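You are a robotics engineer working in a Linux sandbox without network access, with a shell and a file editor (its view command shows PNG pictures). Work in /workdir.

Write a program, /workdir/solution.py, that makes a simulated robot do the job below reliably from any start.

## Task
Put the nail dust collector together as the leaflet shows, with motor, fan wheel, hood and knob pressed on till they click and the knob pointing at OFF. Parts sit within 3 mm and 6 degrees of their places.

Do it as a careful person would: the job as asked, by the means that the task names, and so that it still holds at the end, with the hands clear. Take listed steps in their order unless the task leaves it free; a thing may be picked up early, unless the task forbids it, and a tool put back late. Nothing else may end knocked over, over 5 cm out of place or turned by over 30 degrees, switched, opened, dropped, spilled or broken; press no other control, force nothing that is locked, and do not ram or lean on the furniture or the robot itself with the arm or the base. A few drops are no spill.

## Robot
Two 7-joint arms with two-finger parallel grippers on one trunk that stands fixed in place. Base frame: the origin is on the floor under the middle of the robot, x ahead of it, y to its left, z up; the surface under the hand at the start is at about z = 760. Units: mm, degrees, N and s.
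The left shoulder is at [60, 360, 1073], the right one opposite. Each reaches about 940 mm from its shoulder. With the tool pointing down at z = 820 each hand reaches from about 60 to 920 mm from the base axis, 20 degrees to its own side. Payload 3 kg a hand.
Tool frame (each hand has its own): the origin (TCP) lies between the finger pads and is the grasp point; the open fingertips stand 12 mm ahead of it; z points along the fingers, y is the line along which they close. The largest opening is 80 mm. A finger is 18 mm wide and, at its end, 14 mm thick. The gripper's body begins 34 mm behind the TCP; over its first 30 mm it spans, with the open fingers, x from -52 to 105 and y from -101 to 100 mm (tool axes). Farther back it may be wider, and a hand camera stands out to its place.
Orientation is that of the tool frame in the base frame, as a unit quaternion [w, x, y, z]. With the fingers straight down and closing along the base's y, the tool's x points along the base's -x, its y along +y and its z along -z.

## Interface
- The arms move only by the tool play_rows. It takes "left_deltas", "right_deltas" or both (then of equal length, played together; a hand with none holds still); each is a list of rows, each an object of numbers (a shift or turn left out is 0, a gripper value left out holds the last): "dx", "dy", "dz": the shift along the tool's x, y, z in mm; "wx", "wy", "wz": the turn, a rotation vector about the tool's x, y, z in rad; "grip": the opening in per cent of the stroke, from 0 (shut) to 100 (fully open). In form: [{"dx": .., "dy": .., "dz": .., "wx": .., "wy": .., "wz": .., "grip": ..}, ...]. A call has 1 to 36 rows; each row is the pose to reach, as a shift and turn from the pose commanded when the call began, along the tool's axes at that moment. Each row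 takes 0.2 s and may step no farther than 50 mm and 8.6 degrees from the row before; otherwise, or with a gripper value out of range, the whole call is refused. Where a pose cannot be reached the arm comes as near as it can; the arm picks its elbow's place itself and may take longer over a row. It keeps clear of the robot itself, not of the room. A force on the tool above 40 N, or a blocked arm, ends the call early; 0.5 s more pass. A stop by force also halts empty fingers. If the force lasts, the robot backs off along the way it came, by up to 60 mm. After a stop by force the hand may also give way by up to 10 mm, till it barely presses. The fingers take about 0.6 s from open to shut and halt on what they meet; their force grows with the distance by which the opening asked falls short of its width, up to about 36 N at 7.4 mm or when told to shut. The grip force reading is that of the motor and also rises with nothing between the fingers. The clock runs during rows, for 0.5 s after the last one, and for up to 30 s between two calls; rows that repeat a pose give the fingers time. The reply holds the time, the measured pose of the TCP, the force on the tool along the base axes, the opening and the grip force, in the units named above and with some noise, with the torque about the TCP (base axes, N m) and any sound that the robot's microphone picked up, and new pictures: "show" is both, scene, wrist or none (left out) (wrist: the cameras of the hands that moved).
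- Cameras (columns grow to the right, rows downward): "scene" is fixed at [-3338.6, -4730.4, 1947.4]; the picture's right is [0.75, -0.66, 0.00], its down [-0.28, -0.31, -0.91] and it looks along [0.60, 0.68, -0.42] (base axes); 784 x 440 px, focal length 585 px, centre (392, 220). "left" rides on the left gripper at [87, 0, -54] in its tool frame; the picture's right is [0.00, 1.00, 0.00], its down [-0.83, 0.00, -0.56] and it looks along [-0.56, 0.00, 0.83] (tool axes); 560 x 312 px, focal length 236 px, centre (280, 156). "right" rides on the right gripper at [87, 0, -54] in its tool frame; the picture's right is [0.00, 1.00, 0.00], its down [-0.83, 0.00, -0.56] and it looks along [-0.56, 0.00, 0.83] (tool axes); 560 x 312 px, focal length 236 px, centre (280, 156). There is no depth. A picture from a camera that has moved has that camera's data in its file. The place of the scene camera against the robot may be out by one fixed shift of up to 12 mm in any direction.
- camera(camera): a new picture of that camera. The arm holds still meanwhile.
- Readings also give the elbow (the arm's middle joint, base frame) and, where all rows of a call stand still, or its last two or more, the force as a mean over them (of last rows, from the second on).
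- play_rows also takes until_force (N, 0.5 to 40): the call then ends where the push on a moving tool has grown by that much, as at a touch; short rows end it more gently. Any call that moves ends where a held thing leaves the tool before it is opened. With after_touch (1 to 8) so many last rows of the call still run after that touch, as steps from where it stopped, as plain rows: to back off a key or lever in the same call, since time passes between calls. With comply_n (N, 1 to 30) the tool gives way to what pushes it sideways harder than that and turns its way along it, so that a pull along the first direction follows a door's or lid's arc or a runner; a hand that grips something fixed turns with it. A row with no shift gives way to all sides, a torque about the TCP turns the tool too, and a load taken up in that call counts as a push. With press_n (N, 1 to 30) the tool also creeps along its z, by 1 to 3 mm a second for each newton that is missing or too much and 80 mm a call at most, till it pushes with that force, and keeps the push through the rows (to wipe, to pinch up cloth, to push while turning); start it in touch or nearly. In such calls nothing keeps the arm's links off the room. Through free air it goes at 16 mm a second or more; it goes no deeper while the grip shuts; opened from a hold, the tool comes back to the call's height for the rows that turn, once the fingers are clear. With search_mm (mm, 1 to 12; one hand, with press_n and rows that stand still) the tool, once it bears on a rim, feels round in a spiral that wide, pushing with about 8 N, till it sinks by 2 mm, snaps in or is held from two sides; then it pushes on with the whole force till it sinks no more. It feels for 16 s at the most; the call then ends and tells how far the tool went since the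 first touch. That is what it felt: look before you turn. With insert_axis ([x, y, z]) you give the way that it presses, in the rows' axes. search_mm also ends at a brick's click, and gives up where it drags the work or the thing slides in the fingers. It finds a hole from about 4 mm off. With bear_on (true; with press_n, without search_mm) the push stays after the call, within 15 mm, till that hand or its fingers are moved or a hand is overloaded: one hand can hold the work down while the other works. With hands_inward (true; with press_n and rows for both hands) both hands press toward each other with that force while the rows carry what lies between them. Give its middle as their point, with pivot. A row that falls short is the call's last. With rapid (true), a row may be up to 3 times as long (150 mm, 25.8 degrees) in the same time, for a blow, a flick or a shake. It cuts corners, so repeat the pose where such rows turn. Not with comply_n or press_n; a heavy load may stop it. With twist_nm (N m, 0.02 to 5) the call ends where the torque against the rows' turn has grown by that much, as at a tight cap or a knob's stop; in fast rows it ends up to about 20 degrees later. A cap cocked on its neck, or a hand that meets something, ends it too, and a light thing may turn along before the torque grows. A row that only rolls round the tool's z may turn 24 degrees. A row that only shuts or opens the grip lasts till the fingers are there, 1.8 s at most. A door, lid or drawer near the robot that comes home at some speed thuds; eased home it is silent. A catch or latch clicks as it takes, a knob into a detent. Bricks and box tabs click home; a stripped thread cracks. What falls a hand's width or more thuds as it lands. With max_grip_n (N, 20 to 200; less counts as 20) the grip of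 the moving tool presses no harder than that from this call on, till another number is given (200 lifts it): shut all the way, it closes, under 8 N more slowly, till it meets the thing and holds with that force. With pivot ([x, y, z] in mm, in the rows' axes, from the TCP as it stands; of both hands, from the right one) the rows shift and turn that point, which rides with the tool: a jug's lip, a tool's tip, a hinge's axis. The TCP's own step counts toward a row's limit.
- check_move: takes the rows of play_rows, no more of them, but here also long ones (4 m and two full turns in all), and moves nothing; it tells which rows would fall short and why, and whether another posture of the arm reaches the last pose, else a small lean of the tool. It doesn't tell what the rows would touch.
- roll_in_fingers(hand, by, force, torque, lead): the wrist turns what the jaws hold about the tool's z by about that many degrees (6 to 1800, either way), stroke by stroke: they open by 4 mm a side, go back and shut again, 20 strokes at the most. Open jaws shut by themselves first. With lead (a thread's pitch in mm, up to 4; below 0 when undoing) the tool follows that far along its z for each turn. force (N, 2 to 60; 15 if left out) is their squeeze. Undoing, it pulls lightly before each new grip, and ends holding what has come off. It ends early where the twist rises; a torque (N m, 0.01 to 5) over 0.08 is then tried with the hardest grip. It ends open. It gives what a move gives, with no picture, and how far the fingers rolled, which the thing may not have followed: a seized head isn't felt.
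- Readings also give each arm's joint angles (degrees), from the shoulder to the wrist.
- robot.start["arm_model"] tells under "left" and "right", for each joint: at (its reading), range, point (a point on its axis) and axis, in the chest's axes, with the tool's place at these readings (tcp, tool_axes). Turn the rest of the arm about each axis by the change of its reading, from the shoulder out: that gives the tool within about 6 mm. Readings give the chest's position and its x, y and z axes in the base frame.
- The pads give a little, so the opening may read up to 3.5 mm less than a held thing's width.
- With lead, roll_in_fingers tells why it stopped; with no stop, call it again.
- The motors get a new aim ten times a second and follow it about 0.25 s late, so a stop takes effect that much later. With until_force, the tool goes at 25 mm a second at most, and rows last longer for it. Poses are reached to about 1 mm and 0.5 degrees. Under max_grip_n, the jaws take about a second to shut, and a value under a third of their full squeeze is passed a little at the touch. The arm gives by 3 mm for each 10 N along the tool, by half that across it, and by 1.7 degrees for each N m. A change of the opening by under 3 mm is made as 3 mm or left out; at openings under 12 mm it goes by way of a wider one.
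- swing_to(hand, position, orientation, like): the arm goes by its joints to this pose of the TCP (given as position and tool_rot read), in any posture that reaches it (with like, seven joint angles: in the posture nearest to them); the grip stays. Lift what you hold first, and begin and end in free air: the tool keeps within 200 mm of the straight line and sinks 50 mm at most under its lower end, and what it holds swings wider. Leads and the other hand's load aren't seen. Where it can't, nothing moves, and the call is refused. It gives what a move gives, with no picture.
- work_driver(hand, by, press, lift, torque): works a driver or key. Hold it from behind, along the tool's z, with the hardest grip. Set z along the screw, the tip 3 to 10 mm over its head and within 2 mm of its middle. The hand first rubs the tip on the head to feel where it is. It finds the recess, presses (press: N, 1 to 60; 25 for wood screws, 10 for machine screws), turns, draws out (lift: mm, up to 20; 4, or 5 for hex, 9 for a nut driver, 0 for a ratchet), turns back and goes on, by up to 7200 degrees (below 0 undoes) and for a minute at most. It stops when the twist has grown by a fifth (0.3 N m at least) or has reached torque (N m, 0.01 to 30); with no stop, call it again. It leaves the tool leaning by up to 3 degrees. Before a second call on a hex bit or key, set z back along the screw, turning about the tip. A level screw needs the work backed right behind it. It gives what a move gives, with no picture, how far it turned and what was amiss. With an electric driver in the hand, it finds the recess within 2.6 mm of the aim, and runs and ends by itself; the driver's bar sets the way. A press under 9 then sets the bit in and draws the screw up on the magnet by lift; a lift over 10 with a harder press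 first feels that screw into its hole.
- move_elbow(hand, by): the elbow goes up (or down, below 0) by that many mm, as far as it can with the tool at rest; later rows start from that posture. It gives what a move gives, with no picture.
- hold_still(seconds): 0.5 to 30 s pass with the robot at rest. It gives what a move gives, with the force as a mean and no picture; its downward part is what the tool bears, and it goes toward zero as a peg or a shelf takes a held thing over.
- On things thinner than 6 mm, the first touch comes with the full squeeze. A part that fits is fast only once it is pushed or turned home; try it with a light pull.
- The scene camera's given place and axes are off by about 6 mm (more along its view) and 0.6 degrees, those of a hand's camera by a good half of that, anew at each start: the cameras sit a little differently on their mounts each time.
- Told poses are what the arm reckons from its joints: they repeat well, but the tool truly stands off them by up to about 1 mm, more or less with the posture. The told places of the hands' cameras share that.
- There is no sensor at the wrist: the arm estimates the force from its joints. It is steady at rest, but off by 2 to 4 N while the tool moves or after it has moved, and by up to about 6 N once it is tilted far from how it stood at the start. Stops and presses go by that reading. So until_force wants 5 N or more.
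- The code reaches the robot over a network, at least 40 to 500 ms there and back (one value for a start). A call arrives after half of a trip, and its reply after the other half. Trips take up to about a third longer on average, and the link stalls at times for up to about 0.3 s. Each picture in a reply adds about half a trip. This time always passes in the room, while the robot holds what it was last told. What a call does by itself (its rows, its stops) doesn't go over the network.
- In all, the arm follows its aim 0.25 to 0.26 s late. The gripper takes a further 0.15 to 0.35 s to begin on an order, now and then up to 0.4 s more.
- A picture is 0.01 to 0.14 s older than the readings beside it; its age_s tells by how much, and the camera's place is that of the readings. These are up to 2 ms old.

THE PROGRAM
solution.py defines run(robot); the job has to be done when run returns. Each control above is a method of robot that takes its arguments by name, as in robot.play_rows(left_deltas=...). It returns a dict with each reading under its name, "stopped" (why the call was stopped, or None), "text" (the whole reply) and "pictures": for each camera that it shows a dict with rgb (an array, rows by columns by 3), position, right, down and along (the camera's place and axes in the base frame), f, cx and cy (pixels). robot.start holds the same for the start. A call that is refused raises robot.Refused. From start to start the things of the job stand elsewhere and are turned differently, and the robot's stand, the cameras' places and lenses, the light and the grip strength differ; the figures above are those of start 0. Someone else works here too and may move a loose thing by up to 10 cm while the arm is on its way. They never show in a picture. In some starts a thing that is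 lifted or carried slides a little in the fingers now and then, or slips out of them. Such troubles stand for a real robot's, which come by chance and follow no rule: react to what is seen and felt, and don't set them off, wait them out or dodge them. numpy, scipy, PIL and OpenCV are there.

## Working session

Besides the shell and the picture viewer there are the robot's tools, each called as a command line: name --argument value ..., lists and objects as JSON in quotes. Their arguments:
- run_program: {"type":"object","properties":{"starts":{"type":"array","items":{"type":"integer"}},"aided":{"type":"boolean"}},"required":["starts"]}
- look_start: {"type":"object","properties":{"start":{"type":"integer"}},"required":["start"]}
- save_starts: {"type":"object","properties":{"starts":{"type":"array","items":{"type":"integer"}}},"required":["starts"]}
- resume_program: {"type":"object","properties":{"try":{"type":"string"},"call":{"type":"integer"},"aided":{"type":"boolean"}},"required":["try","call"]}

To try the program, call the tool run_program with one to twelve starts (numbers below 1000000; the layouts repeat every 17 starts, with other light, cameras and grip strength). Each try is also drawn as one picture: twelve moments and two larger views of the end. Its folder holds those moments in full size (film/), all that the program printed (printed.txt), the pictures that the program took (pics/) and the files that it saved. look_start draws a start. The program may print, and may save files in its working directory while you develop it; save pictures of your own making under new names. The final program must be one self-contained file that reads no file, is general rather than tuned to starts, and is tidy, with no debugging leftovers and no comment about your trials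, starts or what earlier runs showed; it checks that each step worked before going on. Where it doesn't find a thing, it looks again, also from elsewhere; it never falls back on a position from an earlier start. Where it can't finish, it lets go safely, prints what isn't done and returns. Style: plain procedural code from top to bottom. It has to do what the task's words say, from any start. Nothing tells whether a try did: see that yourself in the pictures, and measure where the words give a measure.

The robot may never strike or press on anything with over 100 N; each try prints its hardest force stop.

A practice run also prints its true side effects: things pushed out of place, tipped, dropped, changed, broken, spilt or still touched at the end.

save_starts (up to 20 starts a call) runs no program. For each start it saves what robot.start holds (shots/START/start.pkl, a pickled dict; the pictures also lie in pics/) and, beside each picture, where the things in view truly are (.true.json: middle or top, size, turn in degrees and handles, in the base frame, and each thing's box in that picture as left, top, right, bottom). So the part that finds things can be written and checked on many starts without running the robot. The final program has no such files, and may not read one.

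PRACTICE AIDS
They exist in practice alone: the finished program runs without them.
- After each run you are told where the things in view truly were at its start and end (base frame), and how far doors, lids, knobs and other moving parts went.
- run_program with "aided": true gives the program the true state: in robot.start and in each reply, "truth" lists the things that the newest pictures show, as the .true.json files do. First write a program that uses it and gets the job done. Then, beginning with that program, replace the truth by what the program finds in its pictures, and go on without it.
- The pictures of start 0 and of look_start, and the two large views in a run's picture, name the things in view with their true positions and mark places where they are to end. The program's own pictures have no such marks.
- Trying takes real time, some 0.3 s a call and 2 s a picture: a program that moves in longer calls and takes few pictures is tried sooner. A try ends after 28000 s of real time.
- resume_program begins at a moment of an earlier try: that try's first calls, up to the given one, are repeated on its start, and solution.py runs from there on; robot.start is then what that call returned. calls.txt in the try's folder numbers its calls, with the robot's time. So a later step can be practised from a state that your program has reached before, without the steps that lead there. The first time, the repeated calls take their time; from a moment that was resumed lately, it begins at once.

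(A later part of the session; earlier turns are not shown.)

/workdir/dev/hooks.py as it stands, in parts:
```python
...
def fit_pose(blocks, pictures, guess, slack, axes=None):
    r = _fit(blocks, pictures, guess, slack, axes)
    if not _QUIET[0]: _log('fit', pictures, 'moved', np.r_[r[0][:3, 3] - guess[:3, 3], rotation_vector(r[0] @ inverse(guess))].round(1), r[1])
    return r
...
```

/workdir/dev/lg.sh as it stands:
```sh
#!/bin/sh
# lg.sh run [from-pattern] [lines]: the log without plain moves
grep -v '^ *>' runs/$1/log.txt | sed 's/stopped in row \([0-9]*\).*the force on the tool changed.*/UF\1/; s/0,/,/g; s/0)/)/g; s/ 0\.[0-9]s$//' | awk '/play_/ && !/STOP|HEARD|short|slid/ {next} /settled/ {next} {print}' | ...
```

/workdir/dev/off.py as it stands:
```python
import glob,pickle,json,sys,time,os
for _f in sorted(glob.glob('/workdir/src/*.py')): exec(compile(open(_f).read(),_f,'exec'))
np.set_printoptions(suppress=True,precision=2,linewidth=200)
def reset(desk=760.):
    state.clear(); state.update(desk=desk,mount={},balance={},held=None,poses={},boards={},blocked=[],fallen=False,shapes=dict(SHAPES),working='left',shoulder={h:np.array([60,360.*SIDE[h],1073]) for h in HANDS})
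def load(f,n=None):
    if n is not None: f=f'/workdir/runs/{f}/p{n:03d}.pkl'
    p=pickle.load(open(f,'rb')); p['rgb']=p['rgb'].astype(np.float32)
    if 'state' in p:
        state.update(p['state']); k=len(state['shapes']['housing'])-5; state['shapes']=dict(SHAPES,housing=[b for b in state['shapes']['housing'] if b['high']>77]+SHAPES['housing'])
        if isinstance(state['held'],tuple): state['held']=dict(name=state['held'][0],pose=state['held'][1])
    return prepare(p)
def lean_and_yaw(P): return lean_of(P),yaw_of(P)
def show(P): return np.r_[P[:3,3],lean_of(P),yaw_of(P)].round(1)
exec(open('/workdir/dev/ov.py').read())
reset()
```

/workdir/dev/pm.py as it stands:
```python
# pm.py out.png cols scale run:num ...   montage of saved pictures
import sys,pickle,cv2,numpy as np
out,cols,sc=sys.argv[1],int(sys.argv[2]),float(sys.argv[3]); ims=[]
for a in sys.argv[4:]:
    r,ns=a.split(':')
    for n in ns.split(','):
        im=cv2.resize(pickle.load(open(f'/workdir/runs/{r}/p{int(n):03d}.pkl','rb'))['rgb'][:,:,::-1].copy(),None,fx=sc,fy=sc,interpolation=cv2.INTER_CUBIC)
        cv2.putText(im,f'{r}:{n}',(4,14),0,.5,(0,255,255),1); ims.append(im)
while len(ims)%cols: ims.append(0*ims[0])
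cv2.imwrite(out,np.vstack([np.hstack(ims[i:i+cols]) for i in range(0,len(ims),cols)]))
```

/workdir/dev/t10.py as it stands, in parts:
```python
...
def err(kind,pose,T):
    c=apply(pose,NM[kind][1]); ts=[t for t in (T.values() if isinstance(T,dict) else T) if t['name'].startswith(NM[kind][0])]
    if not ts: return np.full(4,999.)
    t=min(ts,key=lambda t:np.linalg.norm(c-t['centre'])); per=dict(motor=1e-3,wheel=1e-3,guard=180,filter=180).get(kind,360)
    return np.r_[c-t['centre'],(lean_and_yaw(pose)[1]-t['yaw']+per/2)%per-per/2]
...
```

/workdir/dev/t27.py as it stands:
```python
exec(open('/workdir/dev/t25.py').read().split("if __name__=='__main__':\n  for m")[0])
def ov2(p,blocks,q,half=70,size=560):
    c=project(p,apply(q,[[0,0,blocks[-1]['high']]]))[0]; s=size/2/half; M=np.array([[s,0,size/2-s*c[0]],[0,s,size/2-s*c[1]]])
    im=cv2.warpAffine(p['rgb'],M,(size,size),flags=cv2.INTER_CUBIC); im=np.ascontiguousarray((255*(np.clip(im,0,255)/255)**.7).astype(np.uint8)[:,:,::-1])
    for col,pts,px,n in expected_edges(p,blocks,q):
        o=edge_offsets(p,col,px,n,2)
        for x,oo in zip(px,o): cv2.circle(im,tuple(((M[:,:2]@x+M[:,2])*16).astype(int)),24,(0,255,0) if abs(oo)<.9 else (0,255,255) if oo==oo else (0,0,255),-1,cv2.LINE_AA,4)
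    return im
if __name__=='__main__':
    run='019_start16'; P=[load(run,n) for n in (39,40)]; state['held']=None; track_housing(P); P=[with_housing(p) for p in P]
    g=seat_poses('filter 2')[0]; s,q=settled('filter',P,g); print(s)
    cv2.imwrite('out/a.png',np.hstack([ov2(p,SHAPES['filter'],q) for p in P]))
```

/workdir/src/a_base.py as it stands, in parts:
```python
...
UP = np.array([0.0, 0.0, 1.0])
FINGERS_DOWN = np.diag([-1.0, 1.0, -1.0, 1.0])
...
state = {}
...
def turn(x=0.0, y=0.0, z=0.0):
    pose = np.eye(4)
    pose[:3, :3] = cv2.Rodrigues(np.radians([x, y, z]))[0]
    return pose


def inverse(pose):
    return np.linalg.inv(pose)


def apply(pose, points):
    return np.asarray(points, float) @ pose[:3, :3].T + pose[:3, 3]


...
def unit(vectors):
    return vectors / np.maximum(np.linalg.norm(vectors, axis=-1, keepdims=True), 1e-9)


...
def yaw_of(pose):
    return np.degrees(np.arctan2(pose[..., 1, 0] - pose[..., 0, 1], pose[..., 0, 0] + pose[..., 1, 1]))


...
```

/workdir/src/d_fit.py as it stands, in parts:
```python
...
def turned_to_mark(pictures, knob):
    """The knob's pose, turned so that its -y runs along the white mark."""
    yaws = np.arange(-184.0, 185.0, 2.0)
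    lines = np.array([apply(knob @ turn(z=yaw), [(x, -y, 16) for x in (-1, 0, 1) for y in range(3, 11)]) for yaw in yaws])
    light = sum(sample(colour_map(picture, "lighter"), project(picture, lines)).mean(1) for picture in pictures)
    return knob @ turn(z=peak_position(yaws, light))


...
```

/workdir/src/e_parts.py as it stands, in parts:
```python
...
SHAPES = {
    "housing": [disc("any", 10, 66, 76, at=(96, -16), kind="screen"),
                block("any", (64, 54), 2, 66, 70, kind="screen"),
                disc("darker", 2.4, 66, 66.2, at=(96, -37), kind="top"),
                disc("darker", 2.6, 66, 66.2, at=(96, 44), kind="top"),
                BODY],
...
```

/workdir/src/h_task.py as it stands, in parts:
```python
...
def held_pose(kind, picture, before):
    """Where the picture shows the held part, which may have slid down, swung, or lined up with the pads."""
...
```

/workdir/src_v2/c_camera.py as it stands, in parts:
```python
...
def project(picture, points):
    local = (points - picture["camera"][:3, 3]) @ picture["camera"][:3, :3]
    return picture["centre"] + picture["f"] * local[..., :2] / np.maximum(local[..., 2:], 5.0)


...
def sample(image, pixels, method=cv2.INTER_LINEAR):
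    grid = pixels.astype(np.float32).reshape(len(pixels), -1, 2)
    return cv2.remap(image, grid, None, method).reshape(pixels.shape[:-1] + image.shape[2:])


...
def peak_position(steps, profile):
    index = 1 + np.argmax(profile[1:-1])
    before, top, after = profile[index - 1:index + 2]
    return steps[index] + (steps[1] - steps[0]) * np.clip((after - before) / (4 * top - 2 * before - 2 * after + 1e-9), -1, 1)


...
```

```bash
cd /workdir; sed -n 560,580p runs/020_start8/log.txt | cut -c1-200; sh dev/lg.sh 020_start14 "===== knob" 90; python3 dev/pm.py out/a.png 2 1.5 020_start8:57,58 020_start14:57,58
```

```text
    > look_at_held left
      #237 pic58 left [656.8, 86.2, 855.3, 0.1, -0.1, -105.8] q [17.0, 35.0, 8.0, 103.0, -7.0, 43.0, -77.0]
      held moved [0.0, 0.1, -1.7, -0.0, -0.0, 0.0]
    < look_at_held pic58 ERR [-0.1, -0.8, 0.1, 4.1] 0.2s
    > track_housing (pic58)
      fit (pic58) moved [-0.3, 0.3, -0.0, 0.0, 0.0, 0.1] [0.69]
    < track_housing True 0.0s
  < line_up [657.1, 86.2, 816.3, -0.0, 0.0, -86.0] [666.3, 183.1, 750.3, -0.0, 0.0, -86.0] ERR [-0.2, -0.4, 0.3, 0.0] 0.2s
  > lower_into_seat left knob [657.1, 86.2, 816.3, -0.0, 0.0, -86.0] feel=False
    #238 t=497.4 play_ l n=4 until_force=7 p (657.40, 86.00, 843.50) F (1.80, 0.40, 0.10) w 26.90
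    #239 t=498.4 play_ l n=2 p (657.20, 85.80, 842.30) F (1.10, -0.60, -0.40) w 26.90
    #240 t=500.1 play_ l n=9 until_force=6 p (657.20, 85.80, 836.90) F (1.30, 1.00, -0.10) w 26.90 STOP stopped in row 6 (left hand): the force on the tool changed by as much as was asked; the command
    > push left
      #241 t=501.5 play_ l n=4 p (657.20, 85.80, 836.90) F (-1.20, 2.10, 6.20) w 26.90
      #242 t=502.9 play_ l n=4 p (657.10, 85.80, 836.90) F (-1.20, 1.90, 11.10) w 26.90
      #243 t=504.3 play_ l n=4 p (657.10, 85.70, 836.80) F (-3.50, 3.20, 17.00) w 26.90
      #244 t=505.7 play_ l n=4 p (657.00, 85.70, 836.80) F (-3.10, 2.70, 21.70) w 26.90
      #245 t=507.2 play_ l n=4 p (656.10, 85.60, 828.60) F (2.40, -0.20, -0.60) w 26.90 HEARD snap : snap|stops so far: 1, the hardest at 6 STOP stopped in row 4 (left hand): the force on the tool pas
    < push None 0.0s
  < lower_into_seat True [96.5, -16.9, 65.8, 0.1, -0.1, 0.1] 0.0s
  > let_go left
===== knob after call 213
< plan_move {cost:0.0, hand:left, grip:[0., 0., 14.5, -0., 0., 20.0], spot:None}
    #216 pic55 left [561.9, 550.1, 896.4, -0.3, -0., -44.6] q [-27., 13., 6., 130., -2., 37., -64.0]
    #218 pic56 left [561.8, 549.2, 896.9, 0.4, 0.1, 55.8] q [-14., 13., -7., 130., 2., 37., 34.0]
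  < look_closely ((0.97, [561.4, 549.3, 763., -0., -0., -28.3]), (0.97, [561.4, 549.3, 763., -0., -0., -28.3])) 1.0s
< measure None [561.4, 549.3, 763., -0., -0., -28.3] ERR [0.4, 0.3, 0.2, 0.7] 1.0s
  < plan_move {cost:0.0, hand:left, grip:[0., 0., 14.5, -0., 0., 20.0], spot:None}
    #221 pic57 left [560.9, 549.1, 803.4, 0., 0.2, -8.4] q [-21., 25., 0., 130., -1., 25., -29.0]
    fit (pic57) moved [0.1, -0.2, 0., 0., -0., -0.1] [0.98]
  < pick_up True
      #228 pic58 left [671., 259.9, 862.9, 0.2, -0.2, -52.3] q [-4., 29., 13., 112., -10., 40., -36.0]
      held moved [0.2, -0.3, 1.9, -0., -0., -0.0]
    < look_at_held pic58 ERR [-0.3, -0.1, 0.5, -7.3]
      fit (pic58) moved [-0.1, -0.3, -0.1, 0., 0., 0.0] [0.88]
    < track_housing True
  < line_up [672., 259.9, 822.9, -0., -0., -72.1] [657.7, 356.2, 756.9, -0., -0., -72.1] ERR [-0.7, -0.3, -0.1, -0.1]
    #231 t=464.1 play_ l n=9 until_force=6 p (672.7, 259.5, 847.8) F (0.6, -0.5, 0.7) w 26.70 STOP UF6
    < push None
  < lower_into_seat False [95.6, -16.1, 74.3, 0., -0., 0.1]
      #244 pic59 left [672.1, 259.7, 866.2, -0., 0., -52.0] q [-5., 29., 15., 112., -11., 41., -36.0]
      held moved [0.1, 0.1, 0.1, -0., -0., -0.0]
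    < look_at_held pic59 ERR [-0.2, -0.2, -0.3, -6.9]
      fit (pic59) moved [-0.1, 0.6, -0., 0., 0., 0.0] [0.89]
    < track_housing True
  < line_up [672., 260.5, 822.9, -0., -0., -72.0] [657.6, 356.8, 756.9, -0., -0., -72.0] ERR [-0.8, 0.3, -0.1, -0.0]
    #247 t=485.7 play_ l n=9 until_force=6 p (672.3, 260.5, 847.8) F (1.4, -0.4, 1.5) w 26.70 STOP UF6
    #248 t=491.2 play_ l n=4 press_n=10 search_mm=3 insert_axis=[-0.00012298028250541044, 9.323408708968283e-06, 0.9999999923944624] p (671.0, 260.1, 848.1) F (2.0, -0.5, 0.3) w 26.70 STOP s
    < push None
  < lower_into_seat False [96.2, -16.7, 74.1, 0.8, 0., -1.0]
      #260 pic60 left [672.4, 260.6, 866.3, 0.1, -0.2, -52.1] q [-5., 29., 14., 112., -11., 41., -36.0]
      held moved [0.2, 0., -0.4, -0., -0., -0.0]
    < look_at_held pic60 ERR [0.1, -0.1, 0.2, -7.1]
      fit (pic6) moved [-0.3, -0.4, 0.1, -0., -0., -0.2] [0.9]
    < track_housing True
  < line_up [671.5, 260.1, 823., -0., -0., -72.2] [657.3, 356.4, 757., -0., -0., -72.2] ERR [-0.1, -0.1, 0., -0.2]
    #263 t=511.4 play_ l n=10 until_force=6 p (671.9, 259.8, 847.8) F (0.8, -0.4, 1.0) w 26.70 STOP UF6
    #264 t=517.8 play_ l n=4 press_n=10 search_mm=3 insert_axis=[-0.00019498527348374133, 1.1653910523641432e-05, 0.9999999809224647] p (670.2, 259.3, 847.7) F (1.5, -1.0, 0.8) w 26.70 STOP 
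    < push None
  < lower_into_seat False [96.1, -17.3, 74.1, 1.1, 0.3, -1.3]
      #276 pic61 left [671.6, 260.3, 865.3, -0.2, -0.1, -52.5] q [-5., 29., 14., 112., -11., 40., -36.0]
      held moved [0.2, 0., 0.2, -0., -0., -0.0]
    < look_at_held pic61 ERR [0.2, -0.3, -0., -6.4]
      fit (pic61) moved [-0.2, -0.3, -0., 0., 0., -0.6] [0.88]
    < track_housing True
  < line_up [670.3, 259.7, 823., -0., -0., -72.7] [657.1, 356.1, 757., -0., -0., -72.7] ERR [-0.5, 0.5, -0., 0.3]
    #279 t=538.0 play_ l n=10 until_force=6 p (670.7, 258.9, 847.7) F (1.2, 0.6, 1.6) w 26.70 STOP UF6
    #280 t=542.8 play_ l n=4 press_n=10 search_mm=3 insert_axis=[-0.0002900086992777452, 1.544435624977911e-05, 0.9999999578282122] p (668.2, 259.1, 848.2) F (0.1, -0.5, 0.7) w 26.70 STOP st
    < push None
  < lower_into_seat False [95.9, -17.3, 74.1, 1.1, -0.2, -0.8]
      #293 pic62 left [561.7, 549.3, 808.6, -0.1, 0.2, -8.4] q [-21., 25., 1., 129., -1., 26., -29.0]
      held moved [0.1, -0., -0.3, 0., 0., -0.0]
    < look_at_held pic62 ERR [0., 0.3, 0.6, -6.3]
    #295 t=566.6 play_ l n=13 until_force=6 p (562.7, 549.6, 779.7) F (0.5, 0.4, 1.4) w 26.70 STOP UF10
    < let_go None
  < set_down None
    #301 pic63 left [657.2, 356.3, 987., 0., -0.2, -65.4] q [-13., 14., 14., 114., -4., 52., -62.0]
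    #303 pic64 left [656.9, 355.8, 986.8, -0.1, 0.1, 34.7] q [-3., 14., 3., 114., -1., 53., 36.0]
      fit (pic63, pic64) moved [-0.5, -0.5, 0.3, -0., -0., -0.5] [0.86, 0.87]
    < track_housing True
  < measure_housing None
< move_part None 1.4s
< plan_move {cost:0.0, hand:left, grip:[0., 0., 14.5, -0., 0., 20.0], spot:None}
    #305 pic65 left [561.7, 550.3, 896.8, -0., 0., 55.8] q [-14., 13., -7., 130., 3., 37., 33.0]
    #307 pic66 left [562.2, 549.5, 896.4, 0.2, 0.2, -44.4] q [-25., 13., 5., 130., -2., 37., -64.0]
  < look_closely ((0.99, [562.1, 547.9, 762.8, 0., -0., -20.7]), (0.99, [562.1, 547.9, 762.8, 0., -0., -20.7]))
< measure None [562.1, 547.9, 762.8, 0., -0., -20.7] ERR [0.1, -0.1, -0., 0.3]
  < plan_move {cost:0.0, hand:left, grip:[0., 0., 14.5, -0., 0., 0.0], spot:None}
    #310 pic67 left [562.3, 547.1, 803., -0., -0.2, -20.8] q [-24., 26., 3., 130., -3., 25., -39.0]
    fit (pic67) moved [0.3, -0.1, 0., -0., -0., -0.2] [1.0]
  < pick_up True
      #317 pic68 left [667.4, 258.6, 863.6, 0., -0.3, -73.3] q [-7., 29., 17., 113., -13., 40., -55.0]
      held moved [0.1, 0.2, -0.2, -0., -0., 0.0]
    < look_at_held pic68 ERR [-0.5, 0.1, 0.2, 0.7]
      fit (pic68) moved [0.3, 0.7, -0.1, 0., 0., -0.0] [0.76]
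    < track_housing True
      #319 pic69 left [670., 259.1, 863.9, 0.3, 0.2, -73.3] q [-7., 29., 17., 112., -13., 41., -55.0]
      held moved [0.2, -0., -0.3, -0., -0., 0.0]
    < look_at_held pic69 ERR [-0., -0.2, -0.2, 0.6]
      fit (pic69) moved [0.3, -0.2, -0.1, 0., 0., -0.2] [0.71]
    < track_housing True
  < line_up [669.2, 259.4, 823.1, -0., -0., -73.5] [657.3, 356., 757.1, -0., -0., -73.5] ERR [0.4, 0.4, 0.1, -0.5]
    #322 t=612.5 play_ l n=10 until_force=6 p (669.6, 258.4, 838.8) F (0.6, 0.1, 2.4) w 27.00 STOP UF9
      #326 t=618.2 play_ l n=4 p (669.5, 258.4, 837.5) F (-2.4, 2.0, 22.9) w 27.00 HEARD snap : snap
    < push None
  < lower_into_seat True [96.4, -15.8, 66.1, 0.3, 0.2, -0.3]
  < let_go None
< move_part None
```

View /workdir/out/a.png

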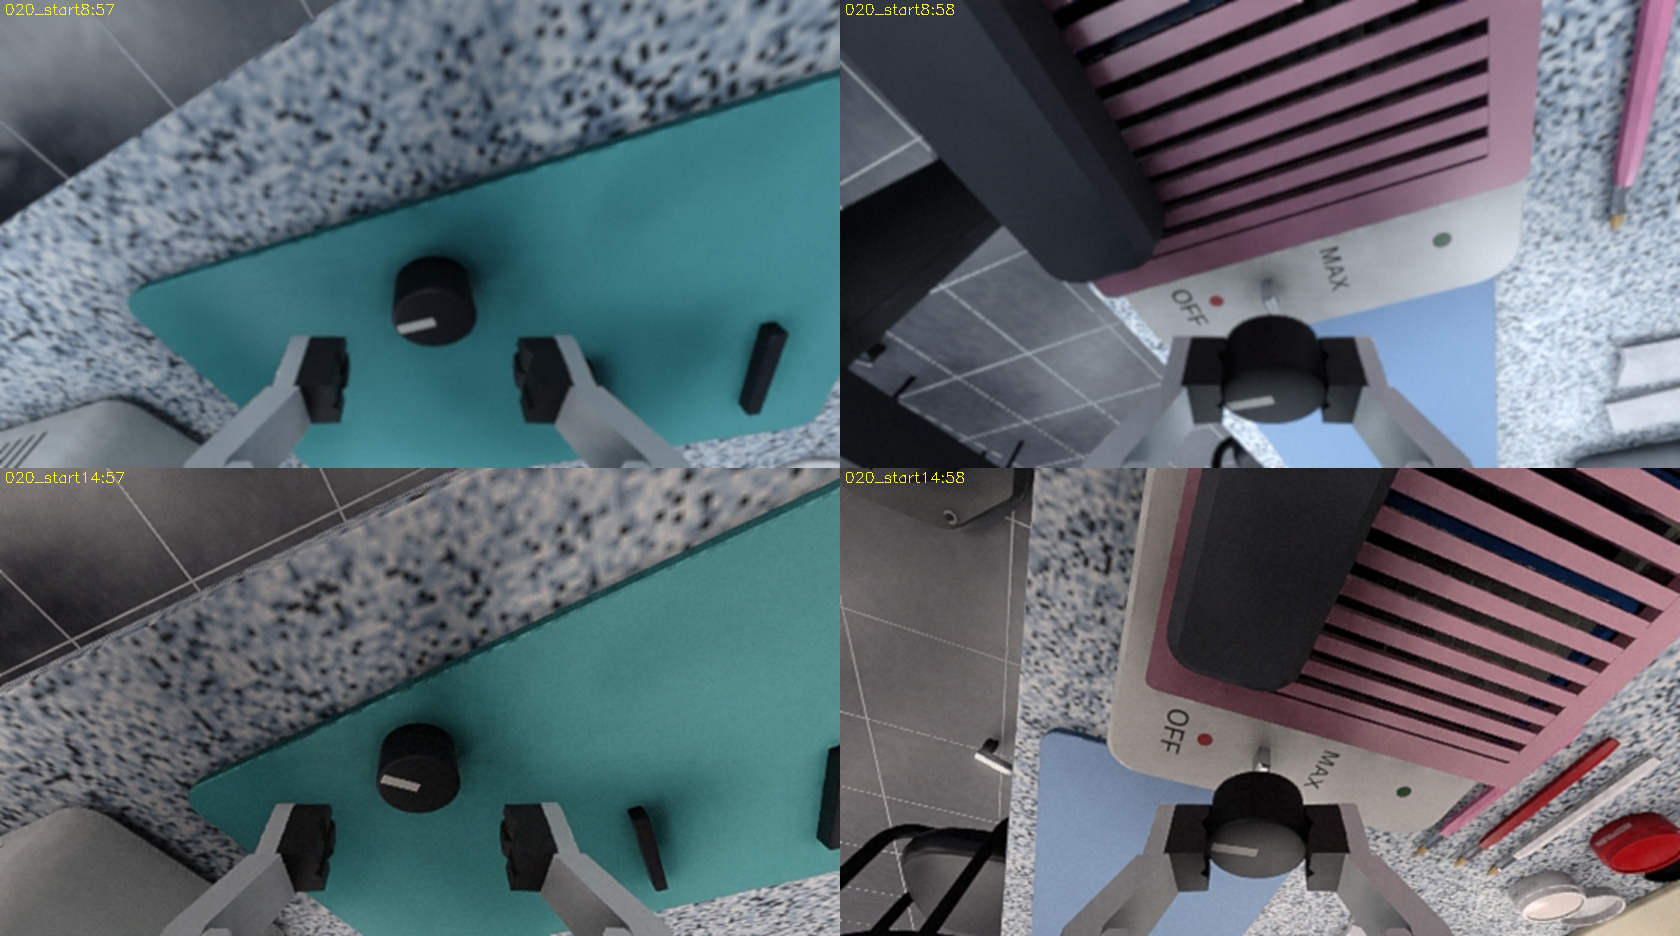

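```bash
cd /workdir; cat dev/t10.py | head -12; cat > dev/t28.py <<'EOF'
exec(open('/workdir/dev/t27.py').read().split("if __name__=='__main__':\n    run")[0])
ims=[]
for f in sorted(glob.glob('runs/0[12]*/p0[4-9]*.pkl')):
    d=pickle.load(open(f,'rb'))
    h=d.get('state',{}).get('held')
    if not isinstance(h,dict) or h['name']!='knob': continue
    p=load(f); before=h['pose']; r=held_pose('knob',p,before); q=p['tool']@r
    m=turned_to_mark([p],q)
    q2,e=fit_pose(SHAPES['knob'],[p],m,(.3,.3,.5,.05,.05,8))
    print(f[5:],'spin %.0f'%yaw_of(inverse(before)@FINGERS_DOWN),'before',err('knob',p['tool']@before,d['truth']),'held',err('knob',q,d['truth']),'mark %.1f'%err('knob',m,d['truth'])[3],'refit %.1f'%err('knob',q2,d['truth'])[3])
    if len(ims)<4 and '020' in f: ims.append(ov2(p,SHAPES['knob'],q2,45,400))
cv2.imwrite('out/a.png',np.hstack(ims))
EOF
python3 dev/t28.py
```

```text
exec(open('/workdir/dev/off.py').read())
NM={'housing':('dust collector h',(21.5,0,38)),'motor':('fan motor',(0,0,17)),'wheel':('fan wheel',(0,0,10.5)),'guard':('fan guard',(0,0,7.5)),'filter':('filter',(0,0,11)),'hood':('grille',(0,0,17.5)),'knob':('speed',(0,0,8.2)),'leaflet':('dust collector l',(-210,0,132.5))}
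def err(kind,pose,T):
    c=apply(pose,NM[kind][1]); ts=[t for t in (T.values() if isinstance(T,dict) else T) if t['name'].startswith(NM[kind][0])]
    if not ts: return np.full(4,999.)
    t=min(ts,key=lambda t:np.linalg.norm(c-t['centre'])); per=dict(motor=1e-3,wheel=1e-3,guard=180,filter=180).get(kind,360)
    return np.r_[c-t['centre'],(lean_and_yaw(pose)[1]-t['yaw']+per/2)%per-per/2]
if __name__=='__main__':
  for k in sys.argv[2:] or list(NM):
    print(k)
    for d in sorted(glob.glob('runs/00[68]*')):
        reset(); M=pickle.load(open(d+'/mounts.pk','rb')); T=json.load(open(d+'/truth.json')); state['mount']={h:M[h][0] for h in HANDS}; state['desk']=M['left'][1]
019_start10/p056.pkl spin 0 before [ 0.64 -0.14  0.8   0.36] held [ 0.47 -0.08  0.81  0.36] mark 3.2 refit 0.8
019_start11/p055.pkl spin 20 before [ 0.67 -0.53  0.92  0.8 ] held [ 0.62 -0.35  1.14  0.76] mark 5.4 refit 1.3
019_start7/p064.pkl spin 40 before [-0.1   0.04 -0.21  0.49] held [-0.07  0.13  0.69  0.43] mark 4.4 refit 0.2
020_start12/p050.pkl spin 40 before [ 0.27 -0.06  0.71  0.01] held [ 0.33 -0.05  0.43 -0.03] mark 13.3 refit 11.0
020_start13/p061.pkl spin 40 before [ 0.   -0.43 -0.31  0.88] held [-0.09 -0.38 -0.41  0.99] mark 14.5 refit 12.1
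020_start14/p058.pkl spin 20 before [ 0.02 -0.08  2.46 -7.31] held [-0.3  -0.13  0.52 -7.29] mark 4.0 refit -0.2
020_start14/p059.pkl spin 20 before [-0.23 -0.36 -0.18 -6.93] held [-0.17 -0.19 -0.31 -6.91] mark 5.0 refit 1.6
020_start14/p060.pkl spin 20 before [ 0.15 -0.28 -0.21 -7.07] held [ 0.06 -0.15  0.16 -7.05] mark 4.4 refit 1.1
020_start14/p061.pkl spin 20 before [ 0.25 -0.48  0.16 -6.41] held [ 0.17 -0.33 -0.04 -6.41] mark 4.6 refit 1.6
020_start14/p062.pkl spin 20 before [ 0.08  0.26  0.27 -6.32] held [ 0.01  0.27  0.56 -6.28] mark 4.3 refit 1.3
020_start14/p068.pkl spin 0 before [-0.67 -0.05 -0.04  0.67] held [-0.47  0.13  0.2   0.65] mark 5.5 refit 2.0
020_start14/p069.pkl spin 0 before [ 0.07 -0.35 -0.5   0.65] held [-0.02 -0.21 -0.24  0.64] mark 5.1 refit 1.8
020_start15/p049.pkl spin 0 before [-0.27  0.22  0.53  0.27] held [-0.24  0.34  0.5   0.2 ] mark 5.1 refit 0.7
020_start16/p056.pkl spin 160 before [-0.21 -0.03 -0.42 -0.82] held [-0.15  0.12 -0.32 -0.72] mark -1.8 refit 0.0
020_start5/p052.pkl spin 40 before [ 0.2   1.14 -0.45  0.78] held [0.01 1.43 0.25 0.74] mark 10.4 refit 6.8
020_start5/p053.pkl spin 40 before [0.63 0.66 0.32 0.71] held [0.51 0.72 0.41 0.67] mark 11.4 refit 7.3
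020_start8/p058.pkl spin -20 before [-0.19 -0.78 -1.61  4.15] held [-0.05 -0.78  0.07  4.11] mark 7.1 refit 2.3
020_start9/p060.pkl spin -20 before [ 0.47 -0.9   0.05  0.01] held [ 0.54 -0.9   0.73  0.03] mark 6.2 refit 2.5
```

View /workdir/out/a.png

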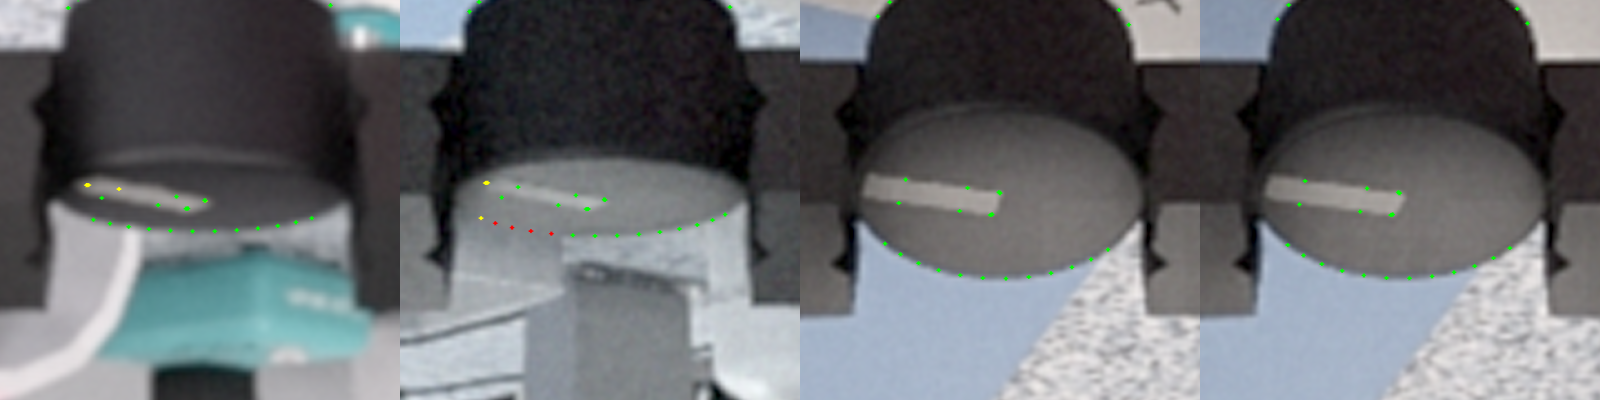

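```bash
cd /workdir; cat > dev/t28.py <<'EOF'
exec(open('/workdir/dev/t27.py').read().split("if __name__=='__main__':\n    run")[0])
def along_mark(picture, knob):
    across, along = np.arange(-4.5, 4.6, 0.15), np.arange(-10.5, -2, 0.5)
    for _ in range(3):
        points = np.stack(np.broadcast_arrays(across, along[:, None], 16.4), -1)
        light = sample(picture["smooth"].mean(2), project(picture, apply(knob, points)), cv2.INTER_CUBIC)
        weights = np.maximum(light - (light.max(1, keepdims=True) + np.median(light, 1, keepdims=True)) / 2 * 1.0, 0)
        if MODE==1:
            rises = light[:, 6:] - light[:, :-6]
            middles = [(peak_position(across[3:-3], r) + peak_position(across[3:-3], -r)) / 2 for r in rises]
        else: middles = weights @ across / weights.sum(1)
        knob = knob @ turn(z=-np.degrees(np.arctan(np.polyfit(along, middles, 1)[0])))
    return knob
for f in sorted(glob.glob('runs/0[12]*/p0[4-9]*.pkl')):
    d=pickle.load(open(f,'rb'))
    h=d.get('state',{}).get('held')
    if not h or (h['name'] if isinstance(h,dict) else h[0])!='knob': continue
    p=load(f); before=state['held']['pose']; r=held_pose('knob',p,before); q=p['tool']@r
    o=[]
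    for MODE in (0,1):
      for dy in (0,10,-10): o.append(err('knob',along_mark(p,q@turn(z=dy)),d['truth'])[3])
    print(f[5:],'spin %.0f'%yaw_of(inverse(before)@FINGERS_DOWN),'facing %.2f'%(unit(apply(inverse(q),p['camera'][:3,3])-16*UP)[2]),'held %.1f'%err('knob',q,d['truth'])[3],np.array(o).round(1))
EOF
python3 dev/t28.py
cat > dev/t29.py <<'EOF'
import re,glob,sys
for part in ('motor','wheel','guard','filter','hood','knob'):
  print(part)
  for f in sorted(glob.glob('runs/%s*/log.txt'%sys.argv[1])):
    for m in re.finditer(r'> lower_into_seat \w+ '+part+r'.*?\n(.*?)< lower_into_seat (\w+)( \[.*?\])?',open(f).read(),re.S):
        L=re.findall(r'play_ . n=\d+ (\S*).*?p \((.*?)\) F \((.*?)\)(.*)',m[1]); z=lambda l:float(l[1].split(',')[2]); F=lambda l:float(l[2].split(',')[2])
        t=[i for i,l in enumerate(L) if l[0]=='until_force=6']
        if not t: continue
        print('  ',f[5:-8],m[2][0],'sank %.1f'%(z(L[t[0]])-z(L[-1])),'Fmax %.0f'%max(F(l) for l in L),'snap' if 'snap' in m[1] else '', 'LIMIT' if 'limit' in m[1] else '',m[3])
EOF
python3 dev/t29.py 020
```

```text
015_start0/p060.pkl spin -40 facing 0.54 held 0.8 [1.4 1.4 1.4 1.2 1.2 1.2]
015_start0/p064.pkl spin 180 facing 0.82 held 0.4 [1.3 1.3 1.3 0.5 0.5 0.4]
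017_start1/p072.pkl spin 20 facing 0.55 held 0.2 [-1.9 -1.9 -1.9 -0.9 -1.  -1. ]
017_start1/p073.pkl spin 20 facing 0.55 held 0.1 [-1.9 -1.9 -1.9 -1.1 -1.2 -1.1]
017_start1/p074.pkl spin 20 facing 0.55 held 0.5 [-1.5 -1.5 -1.5 -0.6 -0.5 -0.5]
017_start2/p057.pkl spin 0 facing 0.49 held 1.0 [0.8 0.8 0.8 0.7 1.  0.7]
017_start2/p058.pkl spin -0 facing 0.49 held 0.6 [-0.2 -0.2 -0.2  0.5  0.4 -0.1]
017_start3/p084.pkl spin 20 facing 0.56 held 0.4 [-1.2 -1.2 -1.2 -0.1 -0.  -0.2]
017_start4/p060.pkl spin 20 facing 0.59 held 0.3 [0.4 0.4 0.4 0.  0.1 0. ]
019_start10/p056.pkl spin 0 facing 0.61 held 0.4 [-0.1 -0.1 -0.2 -0.9 -0.9 -0.9]
019_start11/p055.pkl spin 20 facing 0.52 held 0.8 [-0.4 -0.4 -0.4  0.2  0.3  0.2]
019_start7/p064.pkl spin 40 facing 0.53 held 0.4 [ 0.3  0.3  0.3  0.2 -0.1 -0.1]
020_start12/p050.pkl spin 40 facing 0.22 held -0.0 [-1.1 -1.1 -1.1 -0.7 -0.2 -0.3]
020_start13/p061.pkl spin 40 facing 0.26 held 1.0 [1.4 1.4 1.4 2.  2.2 2.6]
020_start14/p058.pkl spin 20 facing 0.54 held -7.3 [-0.3 -0.3 -0.3 -0.6 -0.4 -0.6]
020_start14/p059.pkl spin 20 facing 0.55 held -6.9 [0.6 0.6 0.6 0.3 0.2 0.2]
020_start14/p060.pkl spin 20 facing 0.54 held -7.1 [-0.2 -0.1 -0.1 -0.4 -0.3 -0.5]
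020_start14/p061.pkl spin 20 facing 0.55 held -6.4 [0.2 0.2 0.2 0.4 0.3 0.3]
020_start14/p062.pkl spin 20 facing 0.55 held -6.3 [-5.9 -5.9 -5.9 -0.8 -0.8 -0.5]
020_start14/p068.pkl spin 0 facing 0.53 held 0.7 [-1.1 -1.1 -1.1  0.4 -0.4  0.5]
020_start14/p069.pkl spin 0 facing 0.53 held 0.6 [-1.  -1.  -1.   0.  -0.1  0.2]
020_start15/p049.pkl spin 0 facing 0.52 held 0.2 [-0.3 -0.3 -0.3  0.1  0.1  0.1]
020_start16/p056.pkl spin 160 facing 0.76 held -0.7 [ 0.3  0.3  0.3 -0.3 -0.3 -0.3]
020_start5/p052.pkl spin 40 facing 0.26 held 0.7 [-0.7 -0.7 -0.7  1.2  1.2  1.7]
020_start5/p053.pkl spin 40 facing 0.26 held 0.7 [-0.9 -0.9 -0.9  0.2  0.4  0.5]
020_start8/p058.pkl spin -20 facing 0.51 held 4.1 [1.  1.  1.  0.7 0.5 0.8]
020_start9/p060.pkl spin -20 facing 0.52 held 0.0 [ 0.9  0.9  0.9 -0.1 -0.   0.1]
motor
   020_start12 T sank 1.4 Fmax 25 snap   [0.1, -0.2, 8.8, 0.1, 0.0, 0.2]
   020_start13 T sank 1.7 Fmax 21 snap   [0.4, 0.0, 9.1, -0.2, -0.0, 119.9]
   020_start14 T sank 1.2 Fmax 21 snap   [0.6, 0.7, 7.6, 0.3, 0.1, 74.9]
   020_start15 T sank 2.8 Fmax 25 snap   [0.4, 0.4, 7.2, 0.3, -0.2, 89.6]
   020_start16 T sank 2.0 Fmax 21 snap   [-0.0, -0.4, 8.0, 0.0, 0.0, -14.5]
   020_start5 T sank 1.5 Fmax 23 snap   [-0.0, 0.3, 7.7, 0.1, 0.1, 105.0]
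   020_start8 T sank 1.2 Fmax 21 snap   [0.8, 0.6, 7.6, 0.2, -0.1, 90.1]
   020_start9 T sank 1.8 Fmax 17 snap   [0.9, 0.6, 7.4, 0.2, -0.1, 89.5]
wheel
   020_start12 T sank 1.9 Fmax 25 snap   [0.0, 0.9, 29.8, 0.1, 0.1, -0.1]
   020_start13 T sank 1.2 Fmax 22 snap   [-0.0, 0.3, 30.3, 0.1, 0.0, -45.1]
   020_start14 T sank 1.5 Fmax 26 snap   [0.1, 0.3, 29.6, 0.4, -0.2, 75.0]
   020_start15 T sank 1.5 Fmax 27 snap   [0.3, -0.0, 29.6, -0.1, 0.0, 90.1]
   020_start16 T sank 10.1 Fmax 22 snap   [0.0, -0.1, 29.8, -0.0, -0.2, -15.2]
   020_start5 T sank 2.3 Fmax 22 snap   [0.0, 0.8, 28.8, -0.0, 0.0, 105.2]
   020_start8 T sank 1.3 Fmax 26 snap   [0.7, -0.1, 30.1, -0.0, -0.3, 89.6]
   020_start9 T sank 1.6 Fmax 23 snap   [0.2, -0.2, 29.7, 0.3, 0.0, -135.4]
guard
   020_start12 T sank 0.0 Fmax 2    [-0.2, -0.6, 54.0, -0.1, 0.6, -179.9]
   020_start13 T sank 0.0 Fmax 4    [0.8, 1.0, 53.7, -0.1, 0.1, 179.8]
   020_start14 F sank 0.0 Fmax 2    [-0.1, 0.1, 56.9, -0.4, -0.1, -180.0]
   020_start14 T sank 0.0 Fmax 4    [-0.3, 0.5, 53.2, -0.1, -0.2, -179.8]
   020_start15 T sank 0.0 Fmax 6    [-0.2, 1.2, 53.9, 0.4, -0.3, -179.9]
   020_start16 T sank 0.0 Fmax 3    [0.5, -0.4, 53.5, 0.1, 0.0, -0.1]
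   020_start5 T sank 0.0 Fmax 2    [0.2, 0.2, 53.8, 0.0, -0.0, -179.8]
   020_start8 T sank 0.0 Fmax 1    [0.6, 0.9, 53.8, -0.4, -0.1, -179.9]
   020_start9 T sank 0.0 Fmax 2    [0.0, -0.1, 53.7, 0.0, -0.2, 180.0]
filter
   020_start12 T sank 0.0 Fmax 2    [34.0, -0.1, 64.7, -0.0, 0.2, 0.2]
   020_start12 T sank 0.0 Fmax 1    [-34.3, 0.4, 64.8, 0.0, 0.2, 0.5]
   020_start13 F sank 0.0 Fmax 3    [-34.2, -0.4, 67.5, 0.8, 0.1, 179.8]
   020_start13 T sank 7.1 Fmax 1    [-33.3, -1.6, 61.2, -0.2, 0.8, -179.5]
   020_start13 T sank 0.0 Fmax 1    [33.6, 0.0, 63.7, 0.2, 0.2, -179.8]
   020_start14 T sank 0.0 Fmax 1    [-34.2, 0.3, 63.7, 0.1, -0.4, -180.0]
   020_start14 T sank 0.0 Fmax 2    [33.7, -0.0, 64.2, -0.3, -0.3, 179.9]
   020_start15 T sank 0.0 Fmax 1    [-33.7, 0.4, 64.2, -0.0, -0.1, -179.9]
   020_start15 T sank 0.0 Fmax 3    [34.1, -0.1, 63.6, 0.1, -0.3, -0.1]
   020_start16 T sank 0.0 Fmax 0    [34.0, 0.1, 64.4, 0.1, -0.1, 0.3]
   020_start16 T sank 0.0 Fmax -0    [-34.1, -0.1, 64.5, 0.0, -0.2, 179.9]
   020_start5 T sank 0.0 Fmax 1    [-34.0, 0.5, 64.0, -0.2, 0.0, -0.0]
   020_start5 T sank 0.0 Fmax 1    [34.0, 0.6, 63.9, 0.2, -0.2, 180.0]
   020_start8 T sank 0.0 Fmax -1    [-33.4, -0.1, 64.4, 0.1, 0.2, 179.7]
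   020_start8 T sank 0.0 Fmax 0    [33.5, -0.2, 63.9, -0.1, -0.3, -0.1]
   020_start9 T sank 0.0 Fmax 2    [-33.9, -0.1, 64.0, 0.3, 0.1, 179.9]
   020_start9 T sank 0.0 Fmax 0    [33.7, 0.8, 64.1, 0.4, 0.0, -179.9]
hood
   020_start12 T sank 0.0 Fmax 2    [0.2, -0.0, 67.3, 0.0, 0.1, 0.2]
   020_start13 T sank 0.0 Fmax 1    [-0.3, 0.4, 67.6, 0.1, -0.0, -0.0]
   020_start14 T sank 0.0 Fmax 2    [0.3, 0.0, 67.9, -0.1, 0.1, -0.1]
   020_start15 T sank 0.0 Fmax 2    [0.5, 0.6, 66.9, -0.2, 0.0, -0.4]
   020_start16 T sank 0.0 Fmax 1    [0.4, 0.2, 67.1, -0.2, 0.1, -0.1]
   020_start5 T sank 0.0 Fmax 2    [-0.4, -0.1, 68.2, 0.4, 0.0, 0.1]
   020_start8 T sank 0.0 Fmax 3    [-0.1, 0.0, 67.6, -0.0, 0.1, 0.0]
   020_start9 T sank 0.0 Fmax 1    [0.1, -0.2, 67.2, -0.2, -0.1, 0.3]
knob
   020_start12 T sank 1.4 Fmax 21 snap   [96.3, -16.0, 66.1, 0.1, -0.3, -0.0]
   020_start13 T sank 1.0 Fmax 19 snap   [96.3, -15.7, 66.2, 0.3, -0.3, 0.2]
   020_start14 F sank 0.0 Fmax 35    [95.6, -16.1, 74.3, 0.0, -0.0, 0.1]
   020_start14 F sank 0.1 Fmax 34    [96.2, -16.7, 74.1, 0.8, 0.0, -1.0]
   020_start14 F sank 0.3 Fmax 35    [96.1, -17.3, 74.1, 1.1, 0.3, -1.3]
   020_start14 F sank 0.1 Fmax 35    [95.9, -17.3, 74.1, 1.1, -0.2, -0.8]
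   020_start14 T sank 1.2 Fmax 23 snap   [96.4, -15.8, 66.1, 0.3, 0.2, -0.3]
   020_start15 T sank 1.3 Fmax 17 snap   [96.1, -15.8, 66.4, 0.3, -0.0, 0.2]
   020_start16 T sank 1.3 Fmax 23 snap   [96.5, -16.3, 65.7, -0.1, -0.3, 0.1]
   020_start5 T sank 8.4 Fmax 16 snap   [96.5, -16.1, 65.4, -0.4, -0.1, 0.4]
   020_start8 T sank 8.3 Fmax 22 snap LIMIT  [96.5, -16.9, 65.8, 0.1, -0.1, 0.1]
   020_start9 T sank 7.7 Fmax 22 snap   [95.9, -15.7, 66.7, 0.1, 0.1, -0.2]
```

```bash
cd /workdir; for x in "5 knob" "9 knob" "16 wheel"; do set -- $x; sed -n "/> lower_into_seat .* $2/,/< lower_into/p" runs/020_start$1/log.txt | grep play_ | cut -c1-125; sed -n "/===== $2/,/> lower_into/p" runs/020_start$1/log.txt | grep -E "< line_up|< look_at_held" | tail -2| cut -c1-170; done; grep -A3 "search_mm" runs/020_start14/log.txt | grep search | cut -c130-420;  grep "search_mm" runs/020_start13/log.txt | cut -c130-420
```

```text
    #217 t=441.0 play_ l n=4 until_force=7 p (724.40, -146.10, 848.30) F (0.50, -1.70, 0.00) w 26.70
    #218 t=442.0 play_ l n=2 p (725.20, -145.60, 848.30) F (0.70, -2.30, 0.00) w 26.70
    #219 t=443.9 play_ l n=9 until_force=6 p (725.30, -146.30, 842.50) F (-0.90, -2.20, -0.60) w 26.70 STOP stopped in row 7 
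      #220 t=445.4 play_ l n=4 p (725.20, -146.30, 842.50) F (-2.80, -1.40, 4.00) w 26.70
      #221 t=446.8 play_ l n=4 p (725.20, -146.30, 842.50) F (-2.20, -2.90, 7.40) w 26.70
      #222 t=448.3 play_ l n=4 p (725.10, -146.20, 842.50) F (-4.30, -1.40, 11.80) w 26.70
      #223 t=449.7 play_ l n=4 p (725.20, -146.30, 842.40) F (-6.50, 0.20, 16.00) w 26.70
      #224 t=451.2 play_ l n=4 p (724.70, -146.60, 834.10) F (-0.20, -5.40, 8.70) w 26.70 HEARD snap : snap
      #225 t=452.6 play_ l n=4 p (724.70, -146.60, 834.10) F (-1.20, -2.50, 0.00) w 26.70
    < look_at_held pic53 ERR [0.5, 0.7, 0.4, 0.7] 0.2s
  < line_up [726.3, -149.0, 818.3, -0.0, -0.0, -102.2] [762.3, -58.6, 752.3, -0.0, -0.0, -102.2] ERR [1.7, 1.4, 0.3, -0.2] 0.4s
    #245 t=520.6 play_ l n=4 until_force=7 p (633.60, -46.50, 853.60) F (1.00, 1.40, -0.30) w 27.00
    #246 t=521.6 play_ l n=2 p (633.70, -48.10, 853.70) F (1.00, 1.80, -0.90) w 27.00
    #247 t=523.4 play_ l n=10 until_force=6 p (633.90, -47.60, 847.90) F (0.80, 1.20, -0.30) w 27.00 STOP stopped in row 6 (l
      #248 t=524.8 play_ l n=4 p (633.70, -47.50, 845.00) F (1.20, 1.80, 0.00) w 27.00
      #249 t=526.2 play_ l n=4 p (633.80, -47.60, 842.40) F (1.30, 1.20, -0.20) w 27.00
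      #250 t=527.6 play_ l n=4 p (634.10, -47.60, 841.40) F (0.70, 2.20, 3.20) w 27.00
      #251 t=529.0 play_ l n=4 p (634.10, -47.60, 841.30) F (-2.20, 4.50, 9.10) w 27.00
      #252 t=530.4 play_ l n=4 p (634.10, -47.60, 841.20) F (-1.80, 4.00, 13.60) w 27.00
      #253 t=531.8 play_ l n=4 p (634.00, -47.60, 841.10) F (-1.20, 3.40, 18.00) w 27.00
      #254 t=533.2 play_ l n=4 p (634.00, -47.40, 840.20) F (-2.60, 4.50, 22.10) w 27.00 HEARD snap : snap
      #255 t=534.6 play_ l n=4 p (634.00, -47.40, 840.20) F (2.50, 3.30, 0.10) w 27.00
    < look_at_held pic60 ERR [0.5, -0.9, 0.7, 0.0] 0.2s
  < line_up [633.5, -47.9, 825.7, 0.0, -0.0, -96.0] [659.5, 45.9, 759.7, 0.0, -0.0, -96.0] ERR [0.2, -0.5, -0.3, -0.0] 0.2s
    #75 t=181.7 play_ l n=11 until_force=7 p (748.70, 46.80, 837.30) F (0.90, -0.40, 1.50) w 20.20
    #76 t=182.8 play_ l n=2 p (749.10, 46.00, 837.00) F (0.30, -1.70, 0.30) w 20.20
    #77 t=184.7 play_ l n=10 until_force=6 p (749.20, 45.90, 831.40) F (-0.60, 0.20, 0.80) w 20.20 STOP stopped in row 6 (lef
      #78 t=186.2 play_ l n=4 p (749.30, 45.80, 831.50) F (-2.40, 1.10, 6.20) w 20.20
      #79 t=187.7 play_ l n=4 p (749.40, 45.90, 831.50) F (-4.50, 2.40, 11.10) w 20.20
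      #80 t=189.2 play_ l n=4 p (748.20, 46.60, 822.80) F (1.40, 0.90, 1.10) w 20.20
      #81 t=190.7 play_ l n=4 p (748.70, 46.20, 822.60) F (0.80, 1.20, 5.20) w 20.20
      #82 t=192.2 play_ l n=4 p (749.00, 46.00, 822.40) F (-2.90, 2.60, 10.40) w 20.20
      #83 t=193.6 play_ l n=4 p (749.00, 46.00, 822.30) F (-3.00, 2.30, 14.80) w 20.20
      #84 t=195.1 play_ l n=4 p (749.00, 46.10, 822.20) F (-2.50, 1.90, 19.10) w 20.20
      #85 t=196.6 play_ l n=4 p (748.90, 46.30, 821.20) F (-3.10, 2.10, 22.30) w 20.20 HEARD snap : snap
      #86 t=198.1 play_ l n=4 p (748.90, 46.30, 821.30) F (2.10, 0.40, 1.00) w 20.20
    < look_at_held pic23 ERR [-0.6, 0.6, -0.7, -0.0] 0.2s
  < line_up [749.5, 47.1, 792.2, 0.0, -0.0, -0.9] [749.5, 47.1, 762.2, 0.0, -0.0, 14.1] ERR [-0.7, 0.3, -0.8, 0.1] 0.3s
24] p (671.00, 260.10, 848.10) F (2.00, -0.50, 0.30) w 26.70 STOP stopped in row 4 (left hand): it sank and bears again, or is held from two sides; the commanded pose is now the measured one
647] p (670.20, 259.30, 847.70) F (1.50, -1.00, 0.80) w 26.70 STOP stopped in row 4 (left hand): it sank and bears again, or is held from two sides; the commanded pose is now the measured one
2] p (668.20, 259.10, 848.20) F (0.10, -0.50, 0.70) w 26.70 STOP stopped in row 4 (left hand): it sank and bears again, or is held from two sides; the commanded pose is now the measured one
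] p (768.60, 42.00, 845.00) F (0.40, 1.00, 0.50) w 51.20 STOP stopped in row 4 (right hand): it sank and bears again, or is held from two sides; the commanded pose is now the measured one
```

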